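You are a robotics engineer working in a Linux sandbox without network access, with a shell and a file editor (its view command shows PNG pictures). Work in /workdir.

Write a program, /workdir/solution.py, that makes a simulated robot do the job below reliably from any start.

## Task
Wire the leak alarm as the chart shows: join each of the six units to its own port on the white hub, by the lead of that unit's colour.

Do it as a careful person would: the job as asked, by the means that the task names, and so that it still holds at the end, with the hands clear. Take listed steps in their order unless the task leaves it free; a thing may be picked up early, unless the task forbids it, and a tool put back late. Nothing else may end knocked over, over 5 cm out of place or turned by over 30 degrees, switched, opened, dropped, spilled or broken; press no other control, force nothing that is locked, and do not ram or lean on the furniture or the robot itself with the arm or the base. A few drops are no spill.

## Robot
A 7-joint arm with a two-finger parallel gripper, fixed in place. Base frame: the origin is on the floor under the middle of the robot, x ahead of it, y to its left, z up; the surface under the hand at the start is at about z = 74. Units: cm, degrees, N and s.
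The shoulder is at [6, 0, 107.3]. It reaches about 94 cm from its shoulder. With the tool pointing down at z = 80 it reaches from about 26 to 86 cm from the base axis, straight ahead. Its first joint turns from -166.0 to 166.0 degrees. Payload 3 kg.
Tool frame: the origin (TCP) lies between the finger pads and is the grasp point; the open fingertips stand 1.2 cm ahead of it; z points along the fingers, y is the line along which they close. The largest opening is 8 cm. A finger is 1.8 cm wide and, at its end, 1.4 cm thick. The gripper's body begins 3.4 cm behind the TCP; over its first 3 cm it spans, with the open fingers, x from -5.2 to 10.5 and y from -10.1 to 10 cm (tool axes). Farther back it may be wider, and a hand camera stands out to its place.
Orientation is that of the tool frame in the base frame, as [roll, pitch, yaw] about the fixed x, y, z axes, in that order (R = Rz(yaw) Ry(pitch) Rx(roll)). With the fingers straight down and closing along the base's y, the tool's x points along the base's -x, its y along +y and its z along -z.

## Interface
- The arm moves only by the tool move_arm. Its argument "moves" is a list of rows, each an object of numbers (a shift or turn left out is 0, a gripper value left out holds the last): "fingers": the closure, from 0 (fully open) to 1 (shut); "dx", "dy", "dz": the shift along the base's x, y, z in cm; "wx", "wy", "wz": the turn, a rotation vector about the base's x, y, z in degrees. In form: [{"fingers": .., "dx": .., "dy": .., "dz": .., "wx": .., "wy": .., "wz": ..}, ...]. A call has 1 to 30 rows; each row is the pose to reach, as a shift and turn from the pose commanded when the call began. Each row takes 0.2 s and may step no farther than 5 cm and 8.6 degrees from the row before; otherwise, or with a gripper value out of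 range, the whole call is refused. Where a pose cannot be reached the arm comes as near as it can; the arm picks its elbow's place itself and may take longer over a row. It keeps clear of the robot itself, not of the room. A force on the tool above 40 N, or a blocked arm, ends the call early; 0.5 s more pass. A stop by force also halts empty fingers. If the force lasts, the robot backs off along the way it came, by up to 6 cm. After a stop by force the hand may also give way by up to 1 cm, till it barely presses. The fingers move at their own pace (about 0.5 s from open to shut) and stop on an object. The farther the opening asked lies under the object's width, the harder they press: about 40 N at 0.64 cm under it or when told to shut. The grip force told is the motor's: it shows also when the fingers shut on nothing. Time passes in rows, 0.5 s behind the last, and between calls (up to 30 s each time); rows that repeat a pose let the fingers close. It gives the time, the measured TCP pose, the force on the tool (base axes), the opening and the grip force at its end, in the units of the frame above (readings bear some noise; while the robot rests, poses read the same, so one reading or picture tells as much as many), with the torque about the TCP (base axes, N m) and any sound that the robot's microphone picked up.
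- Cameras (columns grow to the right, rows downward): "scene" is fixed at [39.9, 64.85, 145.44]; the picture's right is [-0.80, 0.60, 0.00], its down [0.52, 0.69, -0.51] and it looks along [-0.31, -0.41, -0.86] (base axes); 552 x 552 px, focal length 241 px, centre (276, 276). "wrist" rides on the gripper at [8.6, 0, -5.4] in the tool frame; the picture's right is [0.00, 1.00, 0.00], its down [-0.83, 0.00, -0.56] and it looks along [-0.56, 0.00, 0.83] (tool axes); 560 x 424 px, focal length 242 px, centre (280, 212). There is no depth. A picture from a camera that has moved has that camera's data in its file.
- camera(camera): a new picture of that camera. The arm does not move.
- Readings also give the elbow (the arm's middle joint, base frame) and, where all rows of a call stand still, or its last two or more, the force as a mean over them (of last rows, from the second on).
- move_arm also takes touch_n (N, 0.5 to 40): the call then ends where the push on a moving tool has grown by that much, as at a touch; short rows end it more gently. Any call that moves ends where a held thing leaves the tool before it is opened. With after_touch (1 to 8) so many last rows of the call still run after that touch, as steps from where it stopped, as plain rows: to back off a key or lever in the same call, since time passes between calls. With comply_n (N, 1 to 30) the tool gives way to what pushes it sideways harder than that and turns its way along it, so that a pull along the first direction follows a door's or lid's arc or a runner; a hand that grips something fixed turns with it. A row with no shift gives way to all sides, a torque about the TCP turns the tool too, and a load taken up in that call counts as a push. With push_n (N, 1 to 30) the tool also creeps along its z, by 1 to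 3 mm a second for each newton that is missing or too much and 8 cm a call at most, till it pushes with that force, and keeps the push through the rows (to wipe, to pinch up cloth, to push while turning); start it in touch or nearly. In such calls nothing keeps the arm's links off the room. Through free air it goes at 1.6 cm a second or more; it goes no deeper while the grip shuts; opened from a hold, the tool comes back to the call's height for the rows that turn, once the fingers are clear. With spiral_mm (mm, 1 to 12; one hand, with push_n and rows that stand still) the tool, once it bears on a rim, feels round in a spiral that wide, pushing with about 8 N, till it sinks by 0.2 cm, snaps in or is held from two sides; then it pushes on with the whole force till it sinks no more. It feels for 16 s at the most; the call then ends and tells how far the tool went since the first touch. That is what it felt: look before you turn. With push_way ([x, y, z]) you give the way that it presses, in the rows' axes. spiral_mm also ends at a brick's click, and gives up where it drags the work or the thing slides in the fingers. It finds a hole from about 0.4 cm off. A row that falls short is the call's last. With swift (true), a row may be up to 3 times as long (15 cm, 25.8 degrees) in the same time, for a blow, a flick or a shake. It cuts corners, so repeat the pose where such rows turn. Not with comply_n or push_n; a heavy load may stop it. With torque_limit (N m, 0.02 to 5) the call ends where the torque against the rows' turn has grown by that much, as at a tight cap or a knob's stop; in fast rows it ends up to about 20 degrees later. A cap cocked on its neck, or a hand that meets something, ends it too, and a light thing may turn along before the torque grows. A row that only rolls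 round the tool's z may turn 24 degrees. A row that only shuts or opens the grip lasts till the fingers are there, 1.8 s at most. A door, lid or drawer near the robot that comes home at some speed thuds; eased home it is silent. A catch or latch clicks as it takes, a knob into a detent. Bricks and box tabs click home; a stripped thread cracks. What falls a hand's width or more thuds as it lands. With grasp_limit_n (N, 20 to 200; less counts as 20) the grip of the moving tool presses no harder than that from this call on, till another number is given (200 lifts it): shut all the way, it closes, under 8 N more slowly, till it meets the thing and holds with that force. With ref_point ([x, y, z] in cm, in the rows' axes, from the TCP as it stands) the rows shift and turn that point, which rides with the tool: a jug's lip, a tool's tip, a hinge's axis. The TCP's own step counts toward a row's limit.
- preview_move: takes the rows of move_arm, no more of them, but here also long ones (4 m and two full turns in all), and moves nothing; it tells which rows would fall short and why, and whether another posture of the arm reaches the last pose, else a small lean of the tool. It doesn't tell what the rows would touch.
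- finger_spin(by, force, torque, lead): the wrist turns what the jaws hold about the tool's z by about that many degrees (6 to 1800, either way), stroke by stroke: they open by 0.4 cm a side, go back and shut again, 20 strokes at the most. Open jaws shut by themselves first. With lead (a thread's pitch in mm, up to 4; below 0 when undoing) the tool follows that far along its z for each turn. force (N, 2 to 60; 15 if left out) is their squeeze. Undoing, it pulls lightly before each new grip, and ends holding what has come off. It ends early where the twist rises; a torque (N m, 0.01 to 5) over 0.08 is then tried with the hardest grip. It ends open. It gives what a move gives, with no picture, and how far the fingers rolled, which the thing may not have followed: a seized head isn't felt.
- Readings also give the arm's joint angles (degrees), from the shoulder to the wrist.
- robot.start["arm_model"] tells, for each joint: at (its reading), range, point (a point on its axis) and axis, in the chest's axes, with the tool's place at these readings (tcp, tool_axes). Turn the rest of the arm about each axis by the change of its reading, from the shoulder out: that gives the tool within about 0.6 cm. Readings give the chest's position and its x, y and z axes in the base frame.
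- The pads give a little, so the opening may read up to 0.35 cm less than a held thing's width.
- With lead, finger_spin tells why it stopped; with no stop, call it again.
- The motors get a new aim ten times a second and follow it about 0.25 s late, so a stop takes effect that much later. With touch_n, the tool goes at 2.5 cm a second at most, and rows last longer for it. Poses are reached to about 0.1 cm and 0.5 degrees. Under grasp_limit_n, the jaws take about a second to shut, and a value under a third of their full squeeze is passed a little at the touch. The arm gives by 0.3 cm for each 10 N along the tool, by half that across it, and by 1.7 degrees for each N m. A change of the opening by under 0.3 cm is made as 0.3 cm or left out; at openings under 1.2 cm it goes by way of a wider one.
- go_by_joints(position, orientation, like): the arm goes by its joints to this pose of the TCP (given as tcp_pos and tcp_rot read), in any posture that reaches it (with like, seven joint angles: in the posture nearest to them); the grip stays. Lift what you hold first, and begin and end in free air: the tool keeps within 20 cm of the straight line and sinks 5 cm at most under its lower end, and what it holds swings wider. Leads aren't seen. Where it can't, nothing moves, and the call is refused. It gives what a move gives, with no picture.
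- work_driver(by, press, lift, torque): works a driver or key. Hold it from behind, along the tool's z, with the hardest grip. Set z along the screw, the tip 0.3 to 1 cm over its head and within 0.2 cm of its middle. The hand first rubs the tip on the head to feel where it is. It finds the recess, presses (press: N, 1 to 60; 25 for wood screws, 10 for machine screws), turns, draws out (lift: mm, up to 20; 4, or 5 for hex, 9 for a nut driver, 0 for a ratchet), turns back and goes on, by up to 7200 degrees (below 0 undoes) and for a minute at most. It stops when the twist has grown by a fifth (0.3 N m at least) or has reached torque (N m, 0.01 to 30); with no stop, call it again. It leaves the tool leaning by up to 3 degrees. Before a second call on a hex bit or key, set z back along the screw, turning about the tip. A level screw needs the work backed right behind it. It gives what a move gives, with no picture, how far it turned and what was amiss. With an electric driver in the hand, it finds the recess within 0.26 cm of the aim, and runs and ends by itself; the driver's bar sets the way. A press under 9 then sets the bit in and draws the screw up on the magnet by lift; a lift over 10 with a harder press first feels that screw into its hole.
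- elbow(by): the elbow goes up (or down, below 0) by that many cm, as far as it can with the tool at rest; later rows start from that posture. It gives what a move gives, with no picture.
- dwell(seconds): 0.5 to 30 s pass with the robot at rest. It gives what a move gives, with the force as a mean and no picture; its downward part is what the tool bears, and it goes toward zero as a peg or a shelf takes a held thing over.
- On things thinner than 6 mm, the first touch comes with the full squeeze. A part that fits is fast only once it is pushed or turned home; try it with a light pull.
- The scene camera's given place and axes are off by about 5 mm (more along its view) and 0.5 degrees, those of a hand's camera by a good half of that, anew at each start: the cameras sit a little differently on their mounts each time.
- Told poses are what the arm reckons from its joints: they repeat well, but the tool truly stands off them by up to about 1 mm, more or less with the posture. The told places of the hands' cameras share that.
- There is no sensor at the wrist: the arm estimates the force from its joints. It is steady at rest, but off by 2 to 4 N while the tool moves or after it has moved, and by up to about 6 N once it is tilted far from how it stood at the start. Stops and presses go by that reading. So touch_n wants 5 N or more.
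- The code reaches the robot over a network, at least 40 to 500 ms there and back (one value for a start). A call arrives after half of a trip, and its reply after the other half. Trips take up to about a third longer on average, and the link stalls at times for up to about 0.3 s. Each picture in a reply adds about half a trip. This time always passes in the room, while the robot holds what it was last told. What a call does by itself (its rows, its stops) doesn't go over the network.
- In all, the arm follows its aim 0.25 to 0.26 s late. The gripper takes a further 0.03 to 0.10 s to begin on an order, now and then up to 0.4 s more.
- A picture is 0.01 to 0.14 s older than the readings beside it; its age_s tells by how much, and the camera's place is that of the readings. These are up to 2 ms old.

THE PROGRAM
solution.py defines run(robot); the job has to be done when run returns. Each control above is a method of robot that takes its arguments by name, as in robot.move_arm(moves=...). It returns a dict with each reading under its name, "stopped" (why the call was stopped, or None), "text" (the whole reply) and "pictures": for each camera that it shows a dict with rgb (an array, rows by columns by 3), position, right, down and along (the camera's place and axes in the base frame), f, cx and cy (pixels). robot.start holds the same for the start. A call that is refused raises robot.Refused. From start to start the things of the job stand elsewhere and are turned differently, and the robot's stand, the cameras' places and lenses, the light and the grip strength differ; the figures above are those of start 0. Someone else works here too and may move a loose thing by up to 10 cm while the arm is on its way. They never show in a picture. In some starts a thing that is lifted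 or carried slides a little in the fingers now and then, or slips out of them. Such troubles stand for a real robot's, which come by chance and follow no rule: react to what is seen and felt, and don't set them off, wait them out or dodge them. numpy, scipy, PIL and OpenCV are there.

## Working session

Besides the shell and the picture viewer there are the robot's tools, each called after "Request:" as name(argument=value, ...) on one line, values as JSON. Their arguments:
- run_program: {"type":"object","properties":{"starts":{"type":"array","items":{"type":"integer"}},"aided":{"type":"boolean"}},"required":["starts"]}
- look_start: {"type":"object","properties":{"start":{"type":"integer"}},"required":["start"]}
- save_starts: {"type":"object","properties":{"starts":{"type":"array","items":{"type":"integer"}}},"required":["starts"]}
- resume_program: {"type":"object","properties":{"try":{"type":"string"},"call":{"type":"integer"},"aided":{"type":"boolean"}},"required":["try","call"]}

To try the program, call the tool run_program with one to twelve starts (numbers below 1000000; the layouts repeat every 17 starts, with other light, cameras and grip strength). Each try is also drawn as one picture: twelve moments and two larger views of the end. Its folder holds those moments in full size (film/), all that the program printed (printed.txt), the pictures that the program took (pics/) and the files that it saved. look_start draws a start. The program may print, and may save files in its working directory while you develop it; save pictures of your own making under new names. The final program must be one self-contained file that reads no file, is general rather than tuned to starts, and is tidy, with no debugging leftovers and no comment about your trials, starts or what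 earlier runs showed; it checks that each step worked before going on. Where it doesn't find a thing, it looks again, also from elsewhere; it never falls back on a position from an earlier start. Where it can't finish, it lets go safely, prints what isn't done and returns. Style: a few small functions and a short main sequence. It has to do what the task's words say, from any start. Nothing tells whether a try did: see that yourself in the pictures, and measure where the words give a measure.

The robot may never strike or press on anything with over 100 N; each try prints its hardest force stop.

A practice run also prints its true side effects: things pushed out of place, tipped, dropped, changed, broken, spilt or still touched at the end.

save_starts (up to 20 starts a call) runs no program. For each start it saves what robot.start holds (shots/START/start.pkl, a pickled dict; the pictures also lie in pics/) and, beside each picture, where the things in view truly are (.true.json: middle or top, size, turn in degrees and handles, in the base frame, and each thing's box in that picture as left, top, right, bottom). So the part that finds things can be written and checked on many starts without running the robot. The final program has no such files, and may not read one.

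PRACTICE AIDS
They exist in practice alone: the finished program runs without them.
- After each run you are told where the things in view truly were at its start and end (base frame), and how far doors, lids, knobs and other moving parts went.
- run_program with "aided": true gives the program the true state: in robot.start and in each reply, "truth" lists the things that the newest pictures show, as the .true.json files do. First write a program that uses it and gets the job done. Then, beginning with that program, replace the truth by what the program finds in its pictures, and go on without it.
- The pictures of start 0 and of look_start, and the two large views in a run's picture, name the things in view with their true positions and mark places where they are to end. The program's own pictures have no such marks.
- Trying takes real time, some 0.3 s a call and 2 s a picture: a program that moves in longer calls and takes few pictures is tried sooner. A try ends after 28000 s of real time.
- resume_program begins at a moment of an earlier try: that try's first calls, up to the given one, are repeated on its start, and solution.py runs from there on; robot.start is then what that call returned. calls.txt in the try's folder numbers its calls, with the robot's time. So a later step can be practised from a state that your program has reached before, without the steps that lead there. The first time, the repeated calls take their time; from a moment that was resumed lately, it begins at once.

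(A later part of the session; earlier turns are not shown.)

Request:
run_program(starts=[100,101,102,103,104,105,106,107,108,109,110,111], aided=false)

```text
start 100: the program ran to its end; ended at 1244 s after 472 calls; force stops 0; side effects: none; picture: runs/032_start100/film.png
truly, at the start (base frame, cm): blue lead middle [37.4, 30.8, 74.3]; blue plug middle [43.7, 42.6, 74.6], turned -36.0 degrees; blue plug middle [47.1, 39.7, 74.6], turned -39.0 degrees; green lead middle [13.6, 42.7, 74.1]; green plug middle [21.7, 53.2, 74.6], turned -47.0 degrees; green plug middle [24.7, 49.9, 74.6], turned -47.0 degrees; yellow lead middle [58.8, -0.3, 74.2]; yellow plug middle [61.2, 12.7, 74.6], turned -17.0 degrees; yellow plug middle [65.3, 11.2, 74.6], turned -21.0 degrees; red lead middle [43.5, 25.9, 74.2]; red plug middle [54.0, 33.5, 74.6], turned -64.0 degrees; red plug middle [56.0, 29.6, 74.6], turned -64.0 degrees; purple lead middle [28.7, 36.8, 74.2]; purple plug middle [32.9, 49.1, 74.6], turned -29.0 degrees; purple plug middle [36.8, 47.0, 74.6], turned -29.0 degrees; black lead middle [61.6, 10.2, 74.2]
truly, at the end (base frame, cm): blue lead middle [38.2, 46.5, 76.0]; blue plug middle [35.5, 63.8, 78.8], turned -45.0 degrees; blue plug middle [55.7, 43.6, 78.8], turned -46.0 degrees; green lead middle [37.4, 44.6, 75.9]; green plug middle [40.8, 58.5, 78.8], turned -45.0 degrees; green plug middle [51.8, 47.6, 78.8], turned -46.0 degrees; yellow lead middle [40.6, 41.0, 76.0]; yellow plug middle [46.1, 53.2, 78.8], turned -45.0 degrees; yellow plug middle [53.7, 45.5, 78.8], turned -45.0 degrees; red lead middle [55.2, 26.6, 75.7]; red plug middle [59.6, 39.4, 78.8], turned -42.0 degrees; red plug middle [67.2, 31.8, 78.8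], turned -45.0 degrees; purple lead middle [58.1, 25.2, 76.7]; purple plug middle [72.5, 26.5, 78.8], turned -45.0 degrees; purple plug middle [61.5, 37.5, 78.8], turned 135.0 degrees; black lead middle [61.2, 25.2, 76.9]

start 101: the program ran to its end; ended at 1556 s after 521 calls; force stops 0; side effects: none; picture: runs/032_start101/film.png
truly, at the start (base frame, cm): blue lead middle [26.8, 40.0, 74.4]; blue plug middle [38.5, 46.1, 74.7], turned -71.0 degrees; blue plug middle [40.0, 41.9, 74.7], turned -70.0 degrees; green lead middle [12.6, 49.5, 74.2]; green plug middle [17.4, 61.8, 74.6], turned -31.0 degrees; green plug middle [21.2, 59.6, 74.6], turned -31.0 degrees; yellow lead middle [42.3, 5.6, 74.0]; yellow plug middle [51.9, 14.7, 74.6], turned -55.0 degrees; yellow plug middle [54.4, 11.1, 74.6], turned -55.0 degrees; red lead middle [34.5, 28.4, 74.2]; red plug middle [44.7, 36.6, 74.6], turned -61.0 degrees; red plug middle [46.9, 32.7, 74.6], turned -61.0 degrees; purple lead middle [30.0, 38.5, 74.3]; purple plug middle [30.0, 51.4, 74.6], turned -9.0 degrees; purple plug middle [34.1, 50.8, 74.6], turned -16.0 degrees; black lead middle [42.4, 22.8, 74.2]
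truly, at the end (base frame, cm): blue lead middle [28.1, 49.6, 75.8]; blue plug middle [24.9, 67.3, 78.8], turned -45.0 degrees; blue plug middle [45.1, 47.2, 78.8], turned -47.0 degrees; green lead middle [26.2, 49.0, 75.8]; green plug middle [30.2, 62.0, 78.8], turned -45.0 degrees; green plug middle [41.1, 51.0, 78.8], turned -46.0 degrees; yellow lead middle [31.5, 43.9, 77.0]; yellow plug middle [43.1, 49.1, 78.8], turned 135.0 degrees; yellow plug middle [35.5, 56.7, 78.8], turned -45.0 degrees; red lead middle [44.7, 30.1, 75.7]; red plug middle [49.0, 42.9, 78.8], turned -42.0 degrees; red plug middle [56.6, 35.4, 78.8], turned -45.0 degrees; purple lead middle [48.2, 27.4, 76.8]; purple plug middle [61.9, 30.1, 78.8], turned 134.0 degrees; purple plug middle [50.9, 41.0, 78.8], turned 134.0 degrees; black lead middle [49.9, 28.9, 76.9]

start 102: the program ran to its end; ended at 1475 s after 501 calls; force stops 0; side effects: none; picture: runs/032_start102/film.png
truly, at the start (base frame, cm): blue lead middle [33.4, 37.2, 74.5]; blue plug middle [38.7, 49.3, 74.6], turned -37.0 degrees; blue plug middle [42.4, 47.0, 74.6], turned -39.0 degrees; green lead middle [17.6, 42.3, 74.2]; green plug middle [26.4, 52.2, 74.6], turned -47.0 degrees; green plug middle [29.0, 48.9, 74.6], turned -45.0 degrees; yellow lead middle [60.7, 6.9, 74.2]; red lead middle [37.6, 36.5, 74.3]; red plug middle [48.3, 44.1, 74.6], turned -60.0 degrees; red plug middle [49.8, 40.1, 74.6], turned -61.0 degrees; purple lead middle [23.9, 50.3, 74.2]; purple plug middle [30.8, 60.8, 74.6], turned -49.0 degrees; purple plug middle [34.6, 58.3, 74.6], turned -42.0 degrees; black lead middle [44.9, 23.6, 74.2]; black plug middle [56.5, 29.5, 74.6], turned -73.0 degrees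; black plug middle [57.8, 25.3, 74.6], turned -73.0 degrees
truly, at the end (base frame, cm): blue lead middle [36.3, 51.3, 77.1]; blue plug middle [32.0, 67.3, 78.8], turned -45.0 degrees; blue plug middle [52.2, 47.1, 78.8], turned -44.0 degrees; green lead middle [34.9, 49.1, 75.9]; green plug middle [48.2, 51.0, 78.8], turned -45.0 degrees; green plug middle [37.3, 62.0, 78.8], turned -45.0 degrees; yellow lead middle [37.5, 44.4, 75.6]; yellow plug middle [42.6, 56.7, 78.8], turned -45.0 degrees; yellow plug middle [50.2, 49.1, 78.8], turned -46.0 degrees; red lead middle [50.9, 32.6, 77.3]; red plug middle [63.6, 35.4, 78.8], turned -45.0 degrees; red plug middle [55.9, 43.1, 78.8], turned 131.0 degrees; purple lead middle [55.4, 26.6, 76.2]; purple plug middle [58.0, 41.0, 78.8], turned -45.0 degrees; purple plug middle [69.0, 30.0, 78.8], turned -45.0 degrees; black lead middle [58.4, 29.0, 76.7]

start 103: the program ran to its end; ended at 1638 s after 603 calls; force stops 0; side effects: none; picture: runs/032_start103/film.png
truly, at the start (base frame, cm): blue lead middle [34.0, 42.8, 74.2]; blue plug middle [41.7, 53.7, 74.6], turned -45.0 degrees; blue plug middle [44.8, 50.6, 74.6], turned -45.0 degrees; green lead middle [12.1, 55.0, 74.4]; green plug middle [12.7, 68.3, 74.6], turned -16.0 degrees; green plug middle [16.8, 67.3, 74.6], turned -11.0 degrees; yellow lead middle [56.6, 12.6, 74.2]; yellow plug middle [57.3, 25.9, 74.6], turned -13.0 degrees; yellow plug middle [61.6, 24.9, 74.6], turned -13.0 degrees; red lead middle [39.8, 28.7, 74.2]; red plug middle [45.2, 40.6, 74.6], turned -34.0 degrees; red plug middle [48.9, 38.1, 74.6], turned -34.0 degrees; purple lead middle [13.1, 53.5, 74.4]; purple plug middle [23.6, 60.5, 74.6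], turned -72.0 degrees; purple plug middle [26.2, 56.5, 74.6], turned -69.0 degrees; black lead middle [48.7, 24.3, 74.2]
truly, at the end (base frame, cm): blue lead middle [28.8, 57.2, 75.9]; blue plug middle [45.2, 54.1, 78.8], turned 136.0 degrees; blue plug middle [24.9, 74.4, 78.8], turned -45.0 degrees; green lead middle [27.9, 56.4, 76.1]; green plug middle [30.2, 69.1, 78.8], turned 135.0 degrees; green plug middle [41.2, 58.2, 78.8], turned 134.0 degrees; yellow lead middle [30.3, 51.3, 76.0]; yellow plug middle [35.5, 63.7, 78.8], turned -45.0 degrees; yellow plug middle [43.2, 56.2, 78.8], turned -45.0 degrees; red lead middle [45.4, 37.8, 75.6]; red plug middle [56.6, 42.4, 78.8], turned -45.0 degrees; red plug middle [49.0, 50.0, 78.8], turned -42.0 degrees; purple lead middle [49.0, 35.5, 76.1]; purple plug middle [50.9, 48.1, 78.8], turned -45.0 degrees; purple plug middle [61.9, 37.1, 78.7], turned -46.0 degrees; black lead middle [51.7, 36.3, 76.5]

start 104: the program ran to its end; ended at 1275 s after 495 calls; force stops 0; side effects: none; picture: runs/032_start104/film.png
truly, at the start (base frame, cm): blue lead middle [23.3, 38.5, 74.4]; blue plug middle [33.8, 46.4, 74.7], turned -63.0 degrees; blue plug middle [36.0, 42.4, 74.6], turned -61.0 degrees; green lead middle [10.4, 55.3, 74.2]; green plug middle [20.0, 64.4, 74.6], turned -56.0 degrees; green plug middle [22.5, 60.8, 74.6], turned -56.0 degrees; yellow lead middle [56.8, 7.1, 74.2]; yellow plug middle [56.2, 20.3, 74.6], turned -7.0 degrees; yellow plug middle [60.5, 19.8, 74.6], turned -7.0 degrees; red lead middle [40.5, 26.3, 74.2]; red plug middle [47.3, 36.1, 74.6], turned -26.0 degrees; red plug middle [51.2, 34.2, 74.6], turned -26.0 degrees; purple lead middle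 [26.8, 39.3, 74.3]; purple plug middle [26.7, 52.3, 74.6], turned -11.0 degrees; purple plug middle [31.1, 51.7, 74.6], turned -9.0 degrees; black lead middle [38.2, 18.6, 74.2]
truly, at the end (base frame, cm): blue lead middle [27.7, 50.2, 75.8]; blue plug middle [24.9, 67.3, 78.8], turned -45.0 degrees; blue plug middle [45.2, 47.1, 78.8], turned -43.0 degrees; green lead middle [28.0, 47.9, 76.4]; green plug middle [41.2, 51.1, 78.8], turned 134.0 degrees; green plug middle [30.2, 62.0, 78.8], turned -45.0 degrees; yellow lead middle [29.4, 45.4, 76.2]; yellow plug middle [35.5, 56.7, 78.8], turned -45.0 degrees; yellow plug middle [43.2, 49.1, 78.8], turned -45.0 degrees; red lead middle [45.7, 30.6, 75.9]; red plug middle [56.6, 35.3, 78.9], turned -45.0 degrees; red plug middle [48.9, 43.0, 78.8], turned -46.0 degrees; purple lead middle [48.8, 26.6, 76.0]; purple plug middle [50.9, 41.0, 78.8], turned -45.0 degrees; purple plug middle [61.9, 30.0, 78.8], turned -45.0 degrees; black lead middle [50.2, 27.5, 75.8]

start 105: the program ran to its end; ended at 1327 s after 464 calls; force stops 0; side effects: none; picture: runs/032_start105/film.png
truly, at the start (base frame, cm): blue lead middle [34.8, 40.1, 74.6]; blue plug middle [47.4, 43.6, 74.6], turned -85.0 degrees; blue plug middle [47.8, 39.2, 74.6], turned -85.0 degrees; green lead middle [23.8, 43.4, 74.2]; green plug middle [26.3, 56.4, 74.6], turned -21.0 degrees; green plug middle [30.4, 54.8, 74.6], turned -21.0 degrees; yellow lead middle [68.3, 6.5, 74.2]; yellow plug middle [76.1, 17.2, 74.6], turned -45.0 degrees; yellow plug middle [79.2, 14.1, 74.6], turned -45.0 degrees; red lead middle [47.0, 26.2, 74.2]; red plug middle [55.8, 35.9, 74.6], turned -52.0 degrees; red plug middle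 [58.5, 32.4, 74.6], turned -52.0 degrees; purple lead middle [31.5, 31.2, 74.2]; purple plug middle [32.6, 44.2, 74.6], turned -14.0 degrees; purple plug middle [36.8, 43.1, 74.6], turned -14.0 degrees; black lead middle [56.5, 14.1, 74.2]
truly, at the end (base frame, cm): blue lead middle [39.2, 47.4, 77.3]; blue plug middle [55.7, 43.6, 78.8], turned -45.0 degrees; blue plug middle [35.5, 63.8, 78.8], turned -45.0 degrees; green lead middle [38.3, 45.8, 75.8]; green plug middle [51.8, 47.6, 78.8], turned -46.0 degrees; green plug middle [40.8, 58.5, 78.8], turned -45.0 degrees; yellow lead middle [40.7, 41.0, 76.0]; yellow plug middle [46.1, 53.2, 78.8], turned -45.0 degrees; yellow plug middle [53.6, 45.5, 78.8], turned -46.0 degrees; red lead middle [55.2, 26.6, 75.7]; red plug middle [59.5, 39.5, 78.8], turned -48.0 degrees; red plug middle [67.2, 31.8, 78.8], turned -45.0 degrees; purple lead middle [58.3, 24.1, 76.4]; purple plug middle [72.5, 26.5, 78.8], turned -45.0 degrees; purple plug middle [61.5, 37.5, 78.8], turned 135.0 degrees; black lead middle [60.9, 24.0, 76.1]

start 106: the program ran to its end; ended at 1249 s after 491 calls; force stops 0; side effects: none; picture: runs/032_start106/film.png
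truly, at the start (base frame, cm): blue lead middle [24.4, 44.6, 74.6]; blue plug middle [34.8, 52.7, 74.6], turned -64.0 degrees; blue plug middle [36.8, 48.7, 74.6], turned -64.0 degrees; green lead middle [7.3, 49.8, 74.1]; green plug middle [15.0, 60.5, 74.6], turned -45.0 degrees; green plug middle [18.1, 57.4, 74.6], turned -45.0 degrees; yellow lead middle [48.2, 9.5, 74.1]; yellow plug middle [57.8, 18.6, 74.6], turned -56.0 degrees; yellow plug middle [60.2, 15.0, 74.6], turned -56.0 degrees; red lead middle [39.0, 35.4, 74.2]; red plug middle [51.1, 40.3, 74.6], turned -77.0 degrees; red plug middle [52.0, 36.0, 74.6], turned -77.0 degrees; purple lead middle [19.3, 37.4, 74.1]; purple plug middle [25.7, 48.8, 74.6], turned -39.0 degrees; purple plug middle [29.1, 46.0, 74.6], turned -39.0 degrees; black lead middle [51.2, 21.5, 74.2]
truly, at the end (base frame, cm): blue lead middle [33.1, 55.4, 76.7]; blue plug middle [48.7, 50.7, 78.8], turned -45.0 degrees; blue plug middle [28.5, 70.9, 78.8], turned -45.0 degrees; green lead middle [31.5, 51.2, 76.9]; green plug middle [44.7, 54.6, 78.7], turned 141.0 degrees; green plug middle [33.8, 65.6, 78.8], turned -45.0 degrees; yellow lead middle [34.3, 49.4, 75.7]; yellow plug middle [46.7, 52.6, 78.8], turned -44.0 degrees; yellow plug middle [39.1, 60.3, 78.8], turned -45.0 degrees; red lead middle [48.8, 34.4, 75.7]; red plug middle [60.1, 38.9, 78.7], turned -45.0 degrees; red plug middle [52.4, 46.6, 78.8], turned -48.0 degrees; purple lead middle [51.9, 30.1, 76.0]; purple plug middle [54.5, 44.5, 78.8], turned -44.0 degrees; purple plug middle [65.4, 33.6, 78.8], turned -44.0 degrees; black lead middle [53.7, 31.0, 76.0]

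start 107: the program ran to its end; ended at 1205 s after 451 calls; force stops 0; side effects: none; picture: runs/032_start107/film.png
truly, at the start (base frame, cm): blue lead middle [40.8, 27.8, 74.2]; blue plug middle [50.7, 36.6, 74.6], turned -57.0 degrees; blue plug middle [53.1, 32.9, 74.6], turned -57.0 degrees; green lead middle [28.4, 35.1, 74.2]; green plug middle [28.0, 48.3, 74.6], turned -9.0 degrees; green plug middle [32.4, 47.8, 74.6], turned -8.0 degrees; yellow lead middle [64.1, -8.1, 74.2]; yellow plug middle [64.9, 5.2, 74.6], turned -13.0 degrees; yellow plug middle [69.2, 4.2, 74.6], turned -13.0 degrees; red lead middle [48.4, 14.4, 74.2]; red plug middle [53.3, 26.4, 74.6], turned -31.0 degrees; red plug middle [57.0, 24.2, 74.6], turned -32.0 degrees; purple lead middle [28.1, 26.3, 74.3]; purple plug middle [32.0, 38.1, 74.6], turned -27.0 degrees; purple plug middle [36.2, 37.2, 74.6], turned -29.0 degrees; black lead middle [59.1, 10.4, 74.2]
truly, at the end (base frame, cm): blue lead middle [38.3, 39.3, 76.0]; blue plug middle [35.5, 56.7, 78.8], turned -45.0 degrees; blue plug middle [55.7, 36.5, 78.8], turned -46.0 degrees; green lead middle [38.3, 38.7, 75.8]; green plug middle [51.7, 40.5, 78.8], turned -47.0 degrees; green plug middle [40.8, 51.4, 78.8], turned -45.0 degrees; yellow lead middle [40.2, 34.7, 76.0]; yellow plug middle [46.1, 46.1, 78.8], turned -45.0 degrees; yellow plug middle [53.8, 38.5, 78.8], turned -45.0 degrees; red lead middle [55.2, 19.5, 75.7]; red plug middle [59.6, 32.3, 78.8], turned -41.0 degrees; red plug middle [67.2, 24.8, 78.8], turned -45.0 degrees; purple lead middle [58.8, 16.2, 76.0]; purple plug middle [61.5, 30.4, 78.8], turned -45.0 degrees; purple plug middle [72.5, 19.5, 78.8],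 turned -45.0 degrees; black lead middle [61.1, 17.6, 76.9]

start 108: the program ran to its end; ended at 1489 s after 622 calls; force stops 0; side effects: none; picture: runs/032_start108/film.png
truly, at the start (base frame, cm): blue lead middle [25.8, 51.7, 74.3]; blue plug middle [37.5, 57.7, 74.6], turned -68.0 degrees; blue plug middle [39.1, 53.6, 74.6], turned -73.0 degrees; green lead middle [22.1, 61.2, 74.3]; green plug middle [22.9, 74.5, 74.6], turned -14.0 degrees; green plug middle [27.1, 73.3, 74.6], turned -13.0 degrees; yellow lead middle [55.5, 14.8, 74.2]; yellow plug middle [58.2, 27.8, 74.6], turned -21.0 degrees; yellow plug middle [62.3, 26.2, 74.6], turned -21.0 degrees; red lead middle [40.9, 38.9, 74.2]; red plug middle [44.0, 51.6, 74.6], turned -23.0 degrees; red plug middle [48.0, 49.9, 74.6], turned -23.0 degrees; purple lead middle [17.0, 56.7, 74.4]; purple plug middle [29.0, 61.6, 74.7], turned -70.0 degrees; purple plug middle [30.1, 57.2, 74.6], turned -76.0 degrees; black lead middle [50.9, 27.2, 74.2]
truly, at the end (base frame, cm): blue lead middle [30.7, 60.9, 76.5]; blue plug middle [28.5, 77.9, 78.8], turned -45.0 degrees; blue plug middle [48.7, 57.7, 78.8], turned -46.0 degrees; green lead middle [32.9, 57.8, 77.9]; green plug middle [44.7, 61.7, 78.8], turned 135.0 degrees; green plug middle [33.8, 72.6, 78.8], turned -45.0 degrees; yellow lead middle [35.3, 55.0, 75.8]; yellow plug middle [46.7, 59.7, 78.8], turned -44.0 degrees; yellow plug middle [39.1, 67.3, 78.8], turned -45.0 degrees; red lead middle [49.0, 41.2, 75.6]; red plug middle [60.1, 46.0, 78.8], turned -45.0 degrees; red plug middle [52.5, 53.5, 78.8], turned -43.0 degrees; purple lead middle [51.4, 38.1, 76.1]; purple plug middle [65.4, 40.6, 78.7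], turned -45.0 degrees; purple plug middle [54.5, 51.6, 78.8], turned 135.0 degrees; black lead middle [54.8, 39.8, 76.8]

start 109: the program ran to its end; ended at 1127 s after 417 calls; force stops 0; side effects: none; picture: runs/032_start109/film.png
truly, at the start (base frame, cm): blue lead middle [45.4, 12.9, 74.2]; blue plug middle [58.7, 11.9, 74.6], turned -104.0 degrees; blue plug middle [57.6, 7.6, 74.6], turned -104.0 degrees; green lead middle [38.8, 32.8, 74.3]; green plug middle [52.1, 32.1, 74.6], turned -102.0 degrees; green plug middle [50.9, 27.4, 74.6], turned -106.0 degrees; yellow lead middle [40.2, -28.3, 74.2]; yellow plug middle [53.4, -27.8, 74.6], turned -97.0 degrees; yellow plug middle [52.8, -32.2, 74.6], turned -98.0 degrees; red lead middle [49.2, 0.1, 74.2]; red plug middle [62.2, 0.4, 74.6], turned -98.0 degrees; red plug middle [61.5, -4.0, 74.6], turned -98.0 degrees; purple lead middle [48.2, 27.7, 74.2]; purple plug middle [60.8, 24.5, 74.6], turned -114.0 degrees; purple plug middle [59.0, 20.4, 74.6], turned -114.0 degrees; black lead middle [44.1, -12.1, 74.2]
truly, at the end (base frame, cm): blue lead middle [54.8, 16.0, 76.7]; blue plug middle [65.2, 30.0, 78.8], turned -90.0 degrees; blue plug middle [65.2, 1.4, 78.8], turned -90.0 degrees; green lead middle [53.4, 14.3, 76.0]; green plug middle [65.2, 7.0, 78.8], turned 90.0 degrees; green plug middle [65.2, 22.5, 78.8], turned -90.0 degrees; yellow lead middle [52.8, 10.2, 75.8]; yellow plug middle [65.2, 15.0, 78.8], turned -90.0 degrees; yellow plug middle [65.2, 4.3, 78.8], turned -92.0 degrees; red lead middle [53.8, -9.9, 75.8]; red plug middle [65.0, -15.0, 78.8], turned -90.0 degrees; red plug middle [65.0, -4.1, 78.7], turned -92.0 degrees; purple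 lead middle [53.0, -15.2, 76.0]; purple plug middle [65.0, -7.0, 78.8], turned -90.0 degrees; purple plug middle [65.0, -22.5, 78.8], turned -89.0 degrees; black lead middle [55.1, -15.9, 75.7]

start 110: the program ran to its end; ended at 1200 s after 432 calls; force stops 0; side effects: none; picture: runs/032_start110/film.png
truly, at the start (base frame, cm): blue lead middle [24.9, 43.2, 74.2]; blue plug middle [32.2, 54.3, 74.6], turned -43.0 degrees; blue plug middle [35.4, 51.3, 74.6], turned -43.0 degrees; green lead middle [3.8, 70.7, 74.2]; green plug middle [16.0, 75.9, 74.6], turned -76.0 degrees; green plug middle [17.0, 71.7, 74.6], turned -76.0 degrees; yellow lead middle [62.4, 15.7, 74.2]; yellow plug middle [61.6, 28.9, 74.6], turned -6.0 degrees; yellow plug middle [66.0, 28.5, 74.6], turned -6.0 degrees; red lead middle [34.8, 33.6, 74.2]; red plug middle [40.2, 45.4, 74.6], turned -34.0 degrees; red plug middle [43.9, 42.9, 74.6], turned -34.0 degrees; purple lead middle [15.1, 49.3, 74.2]; purple plug middle [23.3, 59.4, 74.6], turned -49.0 degrees; purple plug middle [26.2, 56.0, 74.6], turned -49.0 degrees; black lead middle [44.0, 22.5, 74.2]
truly, at the end (base frame, cm): blue lead middle [25.8, 62.0, 76.8]; blue plug middle [41.6, 57.7, 78.7], turned -45.0 degrees; blue plug middle [21.4, 77.9, 78.8], turned -45.0 degrees; green lead middle [24.2, 58.4, 76.4]; green plug middle [37.7, 61.7, 78.8], turned 135.0 degrees; green plug middle [26.7, 72.7, 78.8], turned -45.0 degrees; yellow lead middle [26.7, 55.1, 75.7]; yellow plug middle [31.9, 67.2, 78.8], turned -45.0 degrees; yellow plug middle [39.6, 59.7, 78.8], turned -46.0 degrees; red lead middle [41.5, 41.7, 75.8]; red plug middle [53.0, 46.0, 78.8], turned -45.0 degrees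; red plug middle [45.3, 53.7, 78.8], turned -47.0 degrees; purple lead middle [44.8, 37.3, 76.0]; purple plug middle [47.4, 51.6, 78.9], turned -45.0 degrees; purple plug middle [58.4, 40.7, 78.8], turned -45.0 degrees; black lead middle [46.9, 38.8, 75.9]

start 111: the program ran to its end; ended at 1466 s after 530 calls; force stops 0; side effects: none; picture: runs/032_start111/film.png
truly, at the start (base frame, cm): blue lead middle [21.3, 47.5, 74.2]; blue plug middle [30.8, 57.0, 74.6], turned -54.0 degrees; blue plug middle [33.1, 53.2, 74.6], turned -54.0 degrees; green lead middle [-0.4, 58.0, 74.2]; green plug middle [7.4, 68.7, 74.6], turned -46.0 degrees; green plug middle [10.5, 65.6, 74.6], turned -46.0 degrees; yellow lead middle [36.0, 17.7, 74.2]; yellow plug middle [44.9, 27.5, 74.6], turned -52.0 degrees; yellow plug middle [47.6, 24.0, 74.6], turned -52.0 degrees; red lead middle [19.5, 39.7, 74.3]; red plug middle [30.4, 45.0, 74.6], turned -76.0 degrees; red plug middle [33.2, 41.9, 74.6], turned -76.0 degrees; purple lead middle [11.2, 57.8, 74.2]; purple plug middle [17.0, 69.5, 74.6], turned -36.0 degrees; purple plug middle [20.6, 66.9, 74.6], turned -36.0 degrees; black lead middle [35.0, 35.3, 74.2]
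truly, at the end (base frame, cm): blue lead middle [17.5, 60.9, 75.9]; blue plug middle [34.5, 57.7, 78.8], turned 134.0 degrees; blue plug middle [14.3, 78.0, 78.8], turned -45.0 degrees; green lead middle [17.0, 60.5, 75.8]; green plug middle [30.5, 61.7, 78.8], turned -46.0 degrees; green plug middle [19.6, 72.6, 78.8], turned -45.0 degrees; yellow lead middle [20.2, 55.9, 75.8]; yellow plug middle [32.6, 59.7, 78.8], turned -45.0 degrees; yellow plug middle [24.9, 67.3, 78.8], turned -45.0 degrees; red lead middle [34.9, 41.3, 75.6]; red plug middle [46.0, 46.0, 78.8], turned -45.0 degrees; red plug middle [38.4, 53.5, 78.8], turned -42.0 degrees; purple lead middle [38.4, 38.7, 75.7]; purple plug middle [51.2, 40.6, 78.8], turned -46.0 degrees; purple plug middle [40.3, 51.6, 78.8], turned -42.0 degrees; black lead middle [40.0, 39.3, 76.6]
```

```bash
cd /workdir; cmp solution.py final_v11.py && echo same; cat runs/032_*/printed.txt | wc -c; ls runs/032_start100/pics | tail -4; ls runs/032_start100/film; cat > endv.py <<'EOF'
import glob,sys,cv2,numpy as np
rows=[]
for run in sys.argv[1:]:
    P=sorted(glob.glob(f'runs/{run}/pics/*wrist*.png'),key=lambda p:int(p.split('/')[-1].split('_')[0]))
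    a,b=(cv2.imread(p)[::-1,::-1] for p in P[-2:])
    im=np.hstack([a[130:300,140:420],b[130:300,140:420]]).copy()
    cv2.putText(im,run[-3:],(3,165),0,0.6,(255,0,255),2);rows.append(im)
while len(rows)%3: rows.append(rows[0]*0)
cv2.imwrite('v/a.png',np.vstack([np.hstack(rows[i:i+3]) for i in range(0,len(rows),3)]))
EOF
python endv.py $(cd runs; ls -d 032_*)
```

```text
same
0
521_wrist.json
521_wrist.png
523_wrist.json
523_wrist.png
00_0s.png
01_38s.png
02_61s.png
03_129s.png
04_207s.png
05_268s.png
06_405s.png
07_506s.png
08_700s.png
09_961s.png
10_1066s.png
11_1244s.png
```

View /workdir/v/a.png

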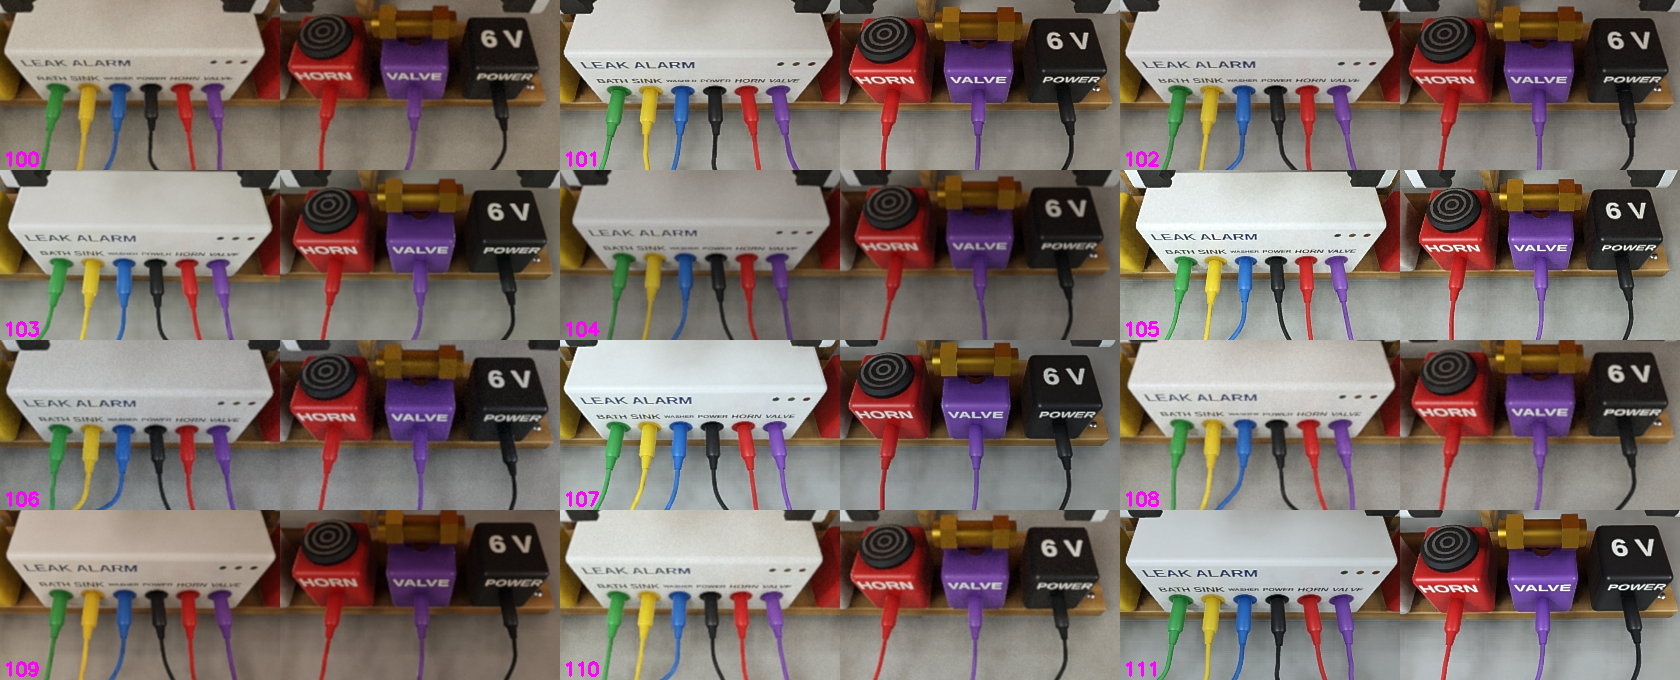

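Request:
run_program(starts=[112,113,114,115,116], aided=false)

```text
start 112: the program ran to its end; ended at 1251 s after 432 calls; force stops 0; side effects: none; picture: runs/033_start112/film.png
truly, at the start (base frame, cm): blue lead middle [32.9, 31.1, 74.2]; blue plug middle [36.0, 44.0, 74.6], turned -23.0 degrees; blue plug middle [40.0, 42.3, 74.6], turned -23.0 degrees; green lead middle [9.4, 44.4, 74.2]; green plug middle [15.3, 56.2, 74.6], turned -36.0 degrees; green plug middle [18.8, 53.6, 74.6], turned -36.0 degrees; yellow lead middle [57.0, -3.0, 74.2]; yellow plug middle [58.1, 10.2, 74.6], turned -14.0 degrees; yellow plug middle [62.4, 9.1, 74.6], turned -14.0 degrees; red lead middle [47.8, 20.8, 74.2]; red plug middle [52.3, 33.0, 74.6], turned -29.0 degrees; red plug middle [56.1, 30.9, 74.6], turned -29.0 degrees; purple lead middle [18.6, 42.8, 74.2]; purple plug middle [26.4, 53.1, 74.6], turned -47.0 degrees; purple plug middle [29.5, 49.9, 74.6], turned -47.0 degrees; black lead middle [55.7, 14.0, 74.2]
truly, at the end (base frame, cm): blue lead middle [32.6, 47.9, 76.8]; blue plug middle [48.7, 43.6, 78.8], turned -45.0 degrees; blue plug middle [28.5, 63.8, 78.8], turned -45.0 degrees; green lead middle [31.3, 44.2, 76.5]; green plug middle [44.7, 47.5, 78.8], turned 135.0 degrees; green plug middle [33.8, 58.5, 78.8], turned -45.0 degrees; yellow lead middle [34.2, 42.1, 75.7]; yellow plug middle [46.7, 45.6, 78.8], turned -46.0 degrees; yellow plug middle [39.1, 53.2, 78.8], turned -45.0 degrees; red lead middle [48.9, 27.2, 75.7]; red plug middle [60.1, 31.8, 78.8], turned -45.0 degrees; red plug middle [52.4, 39.5, 78.8], turned -48.0 degrees; purple lead middle [51.2, 24.2, 76.6]; purple plug middle [65.4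, 26.5, 78.8], turned -44.0 degrees; purple plug middle [54.5, 37.5, 78.8], turned 135.0 degrees; black lead middle [53.7, 24.1, 76.0]

start 113: the program ran to its end; ended at 1330 s after 538 calls; force stops 2, the hardest at 44 N; side effects: none; picture: runs/033_start113/film.png
truly, at the start (base frame, cm): blue lead middle [32.7, 37.2, 74.2]; blue plug middle [38.8, 49.0, 74.6], turned -37.0 degrees; blue plug middle [42.3, 46.4, 74.6], turned -37.0 degrees; green lead middle [11.6, 55.8, 74.2]; green plug middle [23.3, 62.0, 74.6], turned -72.0 degrees; green plug middle [24.7, 57.8, 74.6], turned -72.0 degrees; yellow lead middle [57.4, 9.1, 74.4]; yellow plug middle [69.0, 15.9, 74.6], turned -65.0 degrees; yellow plug middle [69.9, 12.3, 74.6], turned -66.0 degrees; red lead middle [46.2, 22.5, 74.2]; red plug middle [52.2, 34.1, 74.6], turned -37.0 degrees; red plug middle [55.7, 31.4, 74.6], turned -37.0 degrees; purple lead middle [23.7, 43.4, 74.2]; purple plug middle [29.1, 55.3, 74.6], turned -34.0 degrees; purple plug middle [32.7, 52.8, 74.6], turned -34.0 degrees; black lead middle [59.5, 13.8, 74.2]
truly, at the end (base frame, cm): blue lead middle [35.2, 50.4, 75.8]; blue plug middle [52.2, 47.1, 78.8], turned 133.0 degrees; blue plug middle [32.0, 67.3, 78.8], turned -45.0 degrees; green lead middle [34.7, 49.4, 75.7]; green plug middle [48.2, 51.1, 78.8], turned -46.0 degrees; green plug middle [37.3, 62.0, 78.8], turned -45.0 degrees; yellow lead middle [37.3, 44.4, 76.1]; yellow plug middle [42.6, 56.7, 78.8], turned -45.0 degrees; yellow plug middle [50.2, 49.1, 78.8], turned -45.0 degrees; red lead middle [51.6, 30.3, 75.7]; red plug middle [55.9, 43.0, 78.8], turned -48.0 degrees; red plug middle [63.7, 35.3, 78.8],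 turned -45.0 degrees; purple lead middle [54.7, 28.1, 76.9]; purple plug middle [69.0, 30.0, 78.8], turned -44.0 degrees; purple plug middle [58.0, 41.0, 78.7], turned 130.0 degrees; black lead middle [58.7, 29.4, 76.7]

start 114: the program ran to its end; ended at 1286 s after 507 calls; force stops 1, the hardest at 40 N; side effects: none; picture: runs/033_start114/film.png
truly, at the start (base frame, cm): blue lead middle [30.1, 35.8, 74.2]; blue plug middle [34.2, 48.4, 74.6], turned -27.0 degrees; blue plug middle [38.1, 46.4, 74.6], turned -27.0 degrees; green lead middle [4.3, 63.5, 74.2]; green plug middle [14.7, 71.7, 74.6], turned -61.0 degrees; green plug middle [16.8, 67.8, 74.6], turned -61.0 degrees; yellow lead middle [56.2, 18.6, 74.2]; yellow plug middle [66.7, 26.7, 74.6], turned -62.0 degrees; yellow plug middle [68.8, 22.8, 74.6], turned -62.0 degrees; red lead middle [46.2, 31.1, 74.2]; red plug middle [48.1, 44.0, 74.6], turned -18.0 degrees; red plug middle [52.3, 42.6, 74.6], turned -18.0 degrees; purple lead middle [20.1, 43.2, 74.2]; purple plug middle [26.3, 54.7, 74.6], turned -38.0 degrees; purple plug middle [29.8, 52.0, 74.6], turned -38.0 degrees; black lead middle [40.7, 19.2, 74.3]
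truly, at the end (base frame, cm): blue lead middle [28.1, 57.4, 75.9]; blue plug middle [45.1, 54.2, 78.8], turned 134.0 degrees; blue plug middle [24.9, 74.4, 78.8], turned -45.0 degrees; green lead middle [27.6, 54.9, 76.7]; green plug middle [41.2, 58.2, 78.8], turned 135.0 degrees; green plug middle [30.2, 69.1, 78.8], turned -45.0 degrees; yellow lead middle [30.7, 52.4, 75.8]; yellow plug middle [43.2, 56.2, 78.8], turned -44.0 degrees; yellow plug middle [35.5, 63.8, 78.8], turned -45.0 degrees; red lead middle [45.3, 37.8, 75.6]; red plug middle [56.6, 42.4, 78.7], turned -46.0 degrees; red plug middle [48.8, 50.0, 78.7], turned -46.0 degrees; purple lead middle [49.1, 33.3, 75.7]; purple plug middle [50.9, 48.1, 78.7], turned -45.0 degrees; purple plug middle [61.9, 37.1, 78.8], turned -44.0 degrees; black lead middle [56.1, 39.6, 75.5]

start 115: the program ran to its end; ended at 2450 s after 990 calls; force stops 0; side effects: none; picture: runs/033_start115/film.png
truly, at the start (base frame, cm): blue lead middle [29.7, 52.2, 75.3]; blue plug middle [31.6, 65.7, 74.6], turned 164.0 degrees; blue plug middle [36.2, 62.3, 74.6], turned -7.0 degrees; green lead middle [2.3, 54.1, 74.1]; green plug middle [10.4, 64.6, 74.6], turned -47.0 degrees; green plug middle [13.4, 61.3, 74.6], turned -46.0 degrees; yellow lead middle [37.5, 21.7, 74.2]; yellow plug middle [48.7, 28.7, 74.6], turned -67.0 degrees; yellow plug middle [50.4, 24.6, 74.6], turned -67.0 degrees; red lead middle [28.1, 52.1, 74.8]; red plug middle [40.5, 56.0, 74.6], turned 110.0 degrees; red plug middle [40.1, 48.4, 74.6], turned 76.0 degrees; purple lead middle [10.5, 47.1, 74.1]; purple plug middle [18.5, 57.3, 74.6], turned -47.0 degrees; purple plug middle [21.5, 54.1, 74.6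], turned -47.0 degrees; black lead middle [49.4, 25.2, 74.4]
truly, at the end (base frame, cm): blue lead middle [24.8, 61.0, 75.8]; blue plug middle [41.6, 57.7, 78.8], turned 136.0 degrees; blue plug middle [21.4, 78.0, 78.8], turned -45.0 degrees; green lead middle [24.0, 59.9, 76.0]; green plug middle [37.6, 61.7, 78.8], turned -46.0 degrees; green plug middle [26.7, 72.6, 78.8], turned -45.0 degrees; yellow lead middle [28.0, 54.9, 77.1]; yellow plug middle [32.0, 67.3, 78.8], turned -45.0 degrees; yellow plug middle [39.6, 59.7, 78.8], turned 136.0 degrees; red lead middle [41.4, 41.0, 76.0]; red plug middle [53.0, 46.0, 78.8], turned 135.0 degrees; red plug middle [45.4, 53.5, 78.8], turned 136.0 degrees; purple lead middle [45.6, 39.0, 76.1]; purple plug middle [47.4, 51.6, 78.8], turned -44.0 degrees; purple plug middle [58.3, 40.7, 78.8], turned -45.0 degrees; black lead middle [48.3, 39.9, 77.8]

start 116: the program ran to its end; ended at 1256 s after 477 calls; force stops 0; side effects: none; picture: runs/033_start116/film.png
truly, at the start (base frame, cm): blue lead middle [30.0, -35.5, 74.2]; blue plug middle [43.1, -39.3, 74.6], turned -114.0 degrees; blue plug middle [40.6, -42.7, 74.6], turned -118.0 degrees; green lead middle [47.9, -15.3, 74.3]; green plug middle [59.9, -20.4, 74.6], turned -131.0 degrees; green plug middle [57.7, -24.4, 74.7], turned -122.0 degrees; yellow lead middle [-0.3, -50.4, 74.1]; red lead middle [24.3, -38.0, 74.3]; red plug middle [34.7, -45.4, 74.6], turned -129.0 degrees; red plug middle [32.3, -48.4, 74.6], turned -136.0 degrees; purple lead middle [49.5, -17.5, 74.4]; purple plug middle [52.8, -30.1, 74.6], turned -172.0 degrees; purple plug middle [48.5, -30.5, 74.6], turned -174.0 degrees; black lead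 middle [7.8, -45.1, 74.2]
truly, at the end (base frame, cm): blue lead middle [46.2, -31.9, 76.7]; blue plug middle [43.6, -48.6, 78.8], turned 44.0 degrees; blue plug middle [63.8, -28.5, 78.8], turned -135.0 degrees; green lead middle [44.5, -31.0, 76.1]; green plug middle [47.6, -44.7, 78.8], turned 44.0 degrees; green plug middle [58.5, -33.8, 78.8], turned 45.0 degrees; yellow lead middle [40.7, -34.8, 76.7]; yellow plug middle [45.6, -46.7, 78.8], turned -167.0 degrees; yellow plug middle [53.2, -39.1, 78.8], turned -135.0 degrees; red lead middle [26.6, -48.2, 75.6]; red plug middle [39.4, -52.5, 78.8], turned -132.0 degrees; red plug middle [31.8, -60.1, 78.8], turned -134.0 degrees; purple lead middle [23.5, -51.6, 75.9]; purple plug middle [37.5, -54.5, 78.8], turned -135.0 degrees; purple plug middle [26.5, -65.4, 78.8], turned -135.0 degrees; black lead middle [25.9, -54.8, 77.1]
```

```bash
cd /workdir; cmp solution.py final_v11.py && echo same; cat runs/033_*/printed.txt | wc -c; python endv.py $(cd runs; ls -d 033_*)
```

```text
same
0
```

View /workdir/v/a.png

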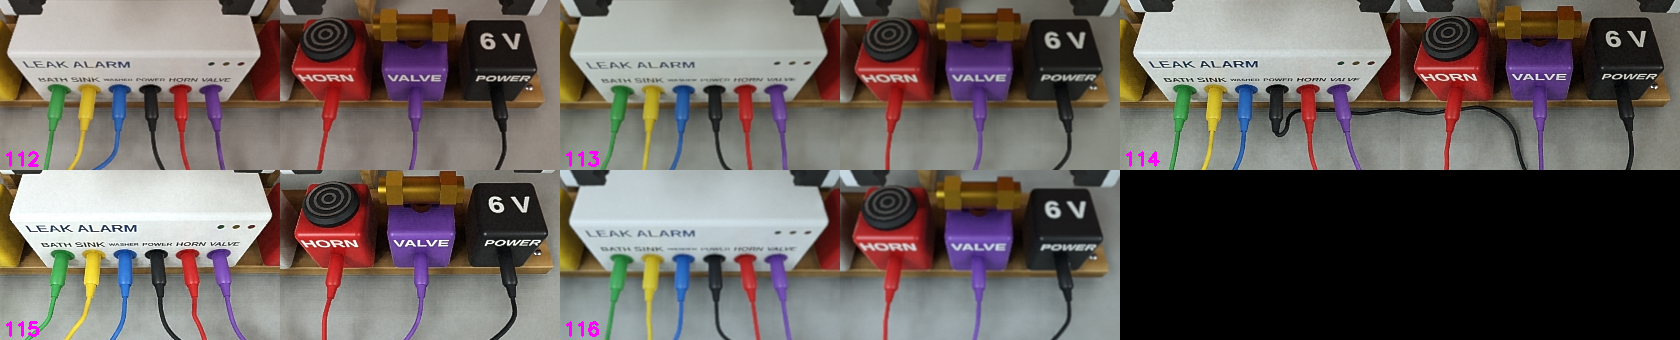

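```bash
cd /workdir && cmp solution.py final_v11.py && echo same && python -m py_compile solution.py && wc -l solution.py && grep -nE "open\(|pickle|truth|imwrite|np\.save|np\.load|\.save\(" solution.py; grep -nE "^(import|from) " solution.py
```

```text
same
877 solution.py
6:import contextlib
7:import itertools
8:from typing import NamedTuple
10:import cv2
11:import numpy as np
12:from scipy import ndimage
13:from scipy.optimize import least_squares
14:from scipy.spatial.transform import Rotation
```

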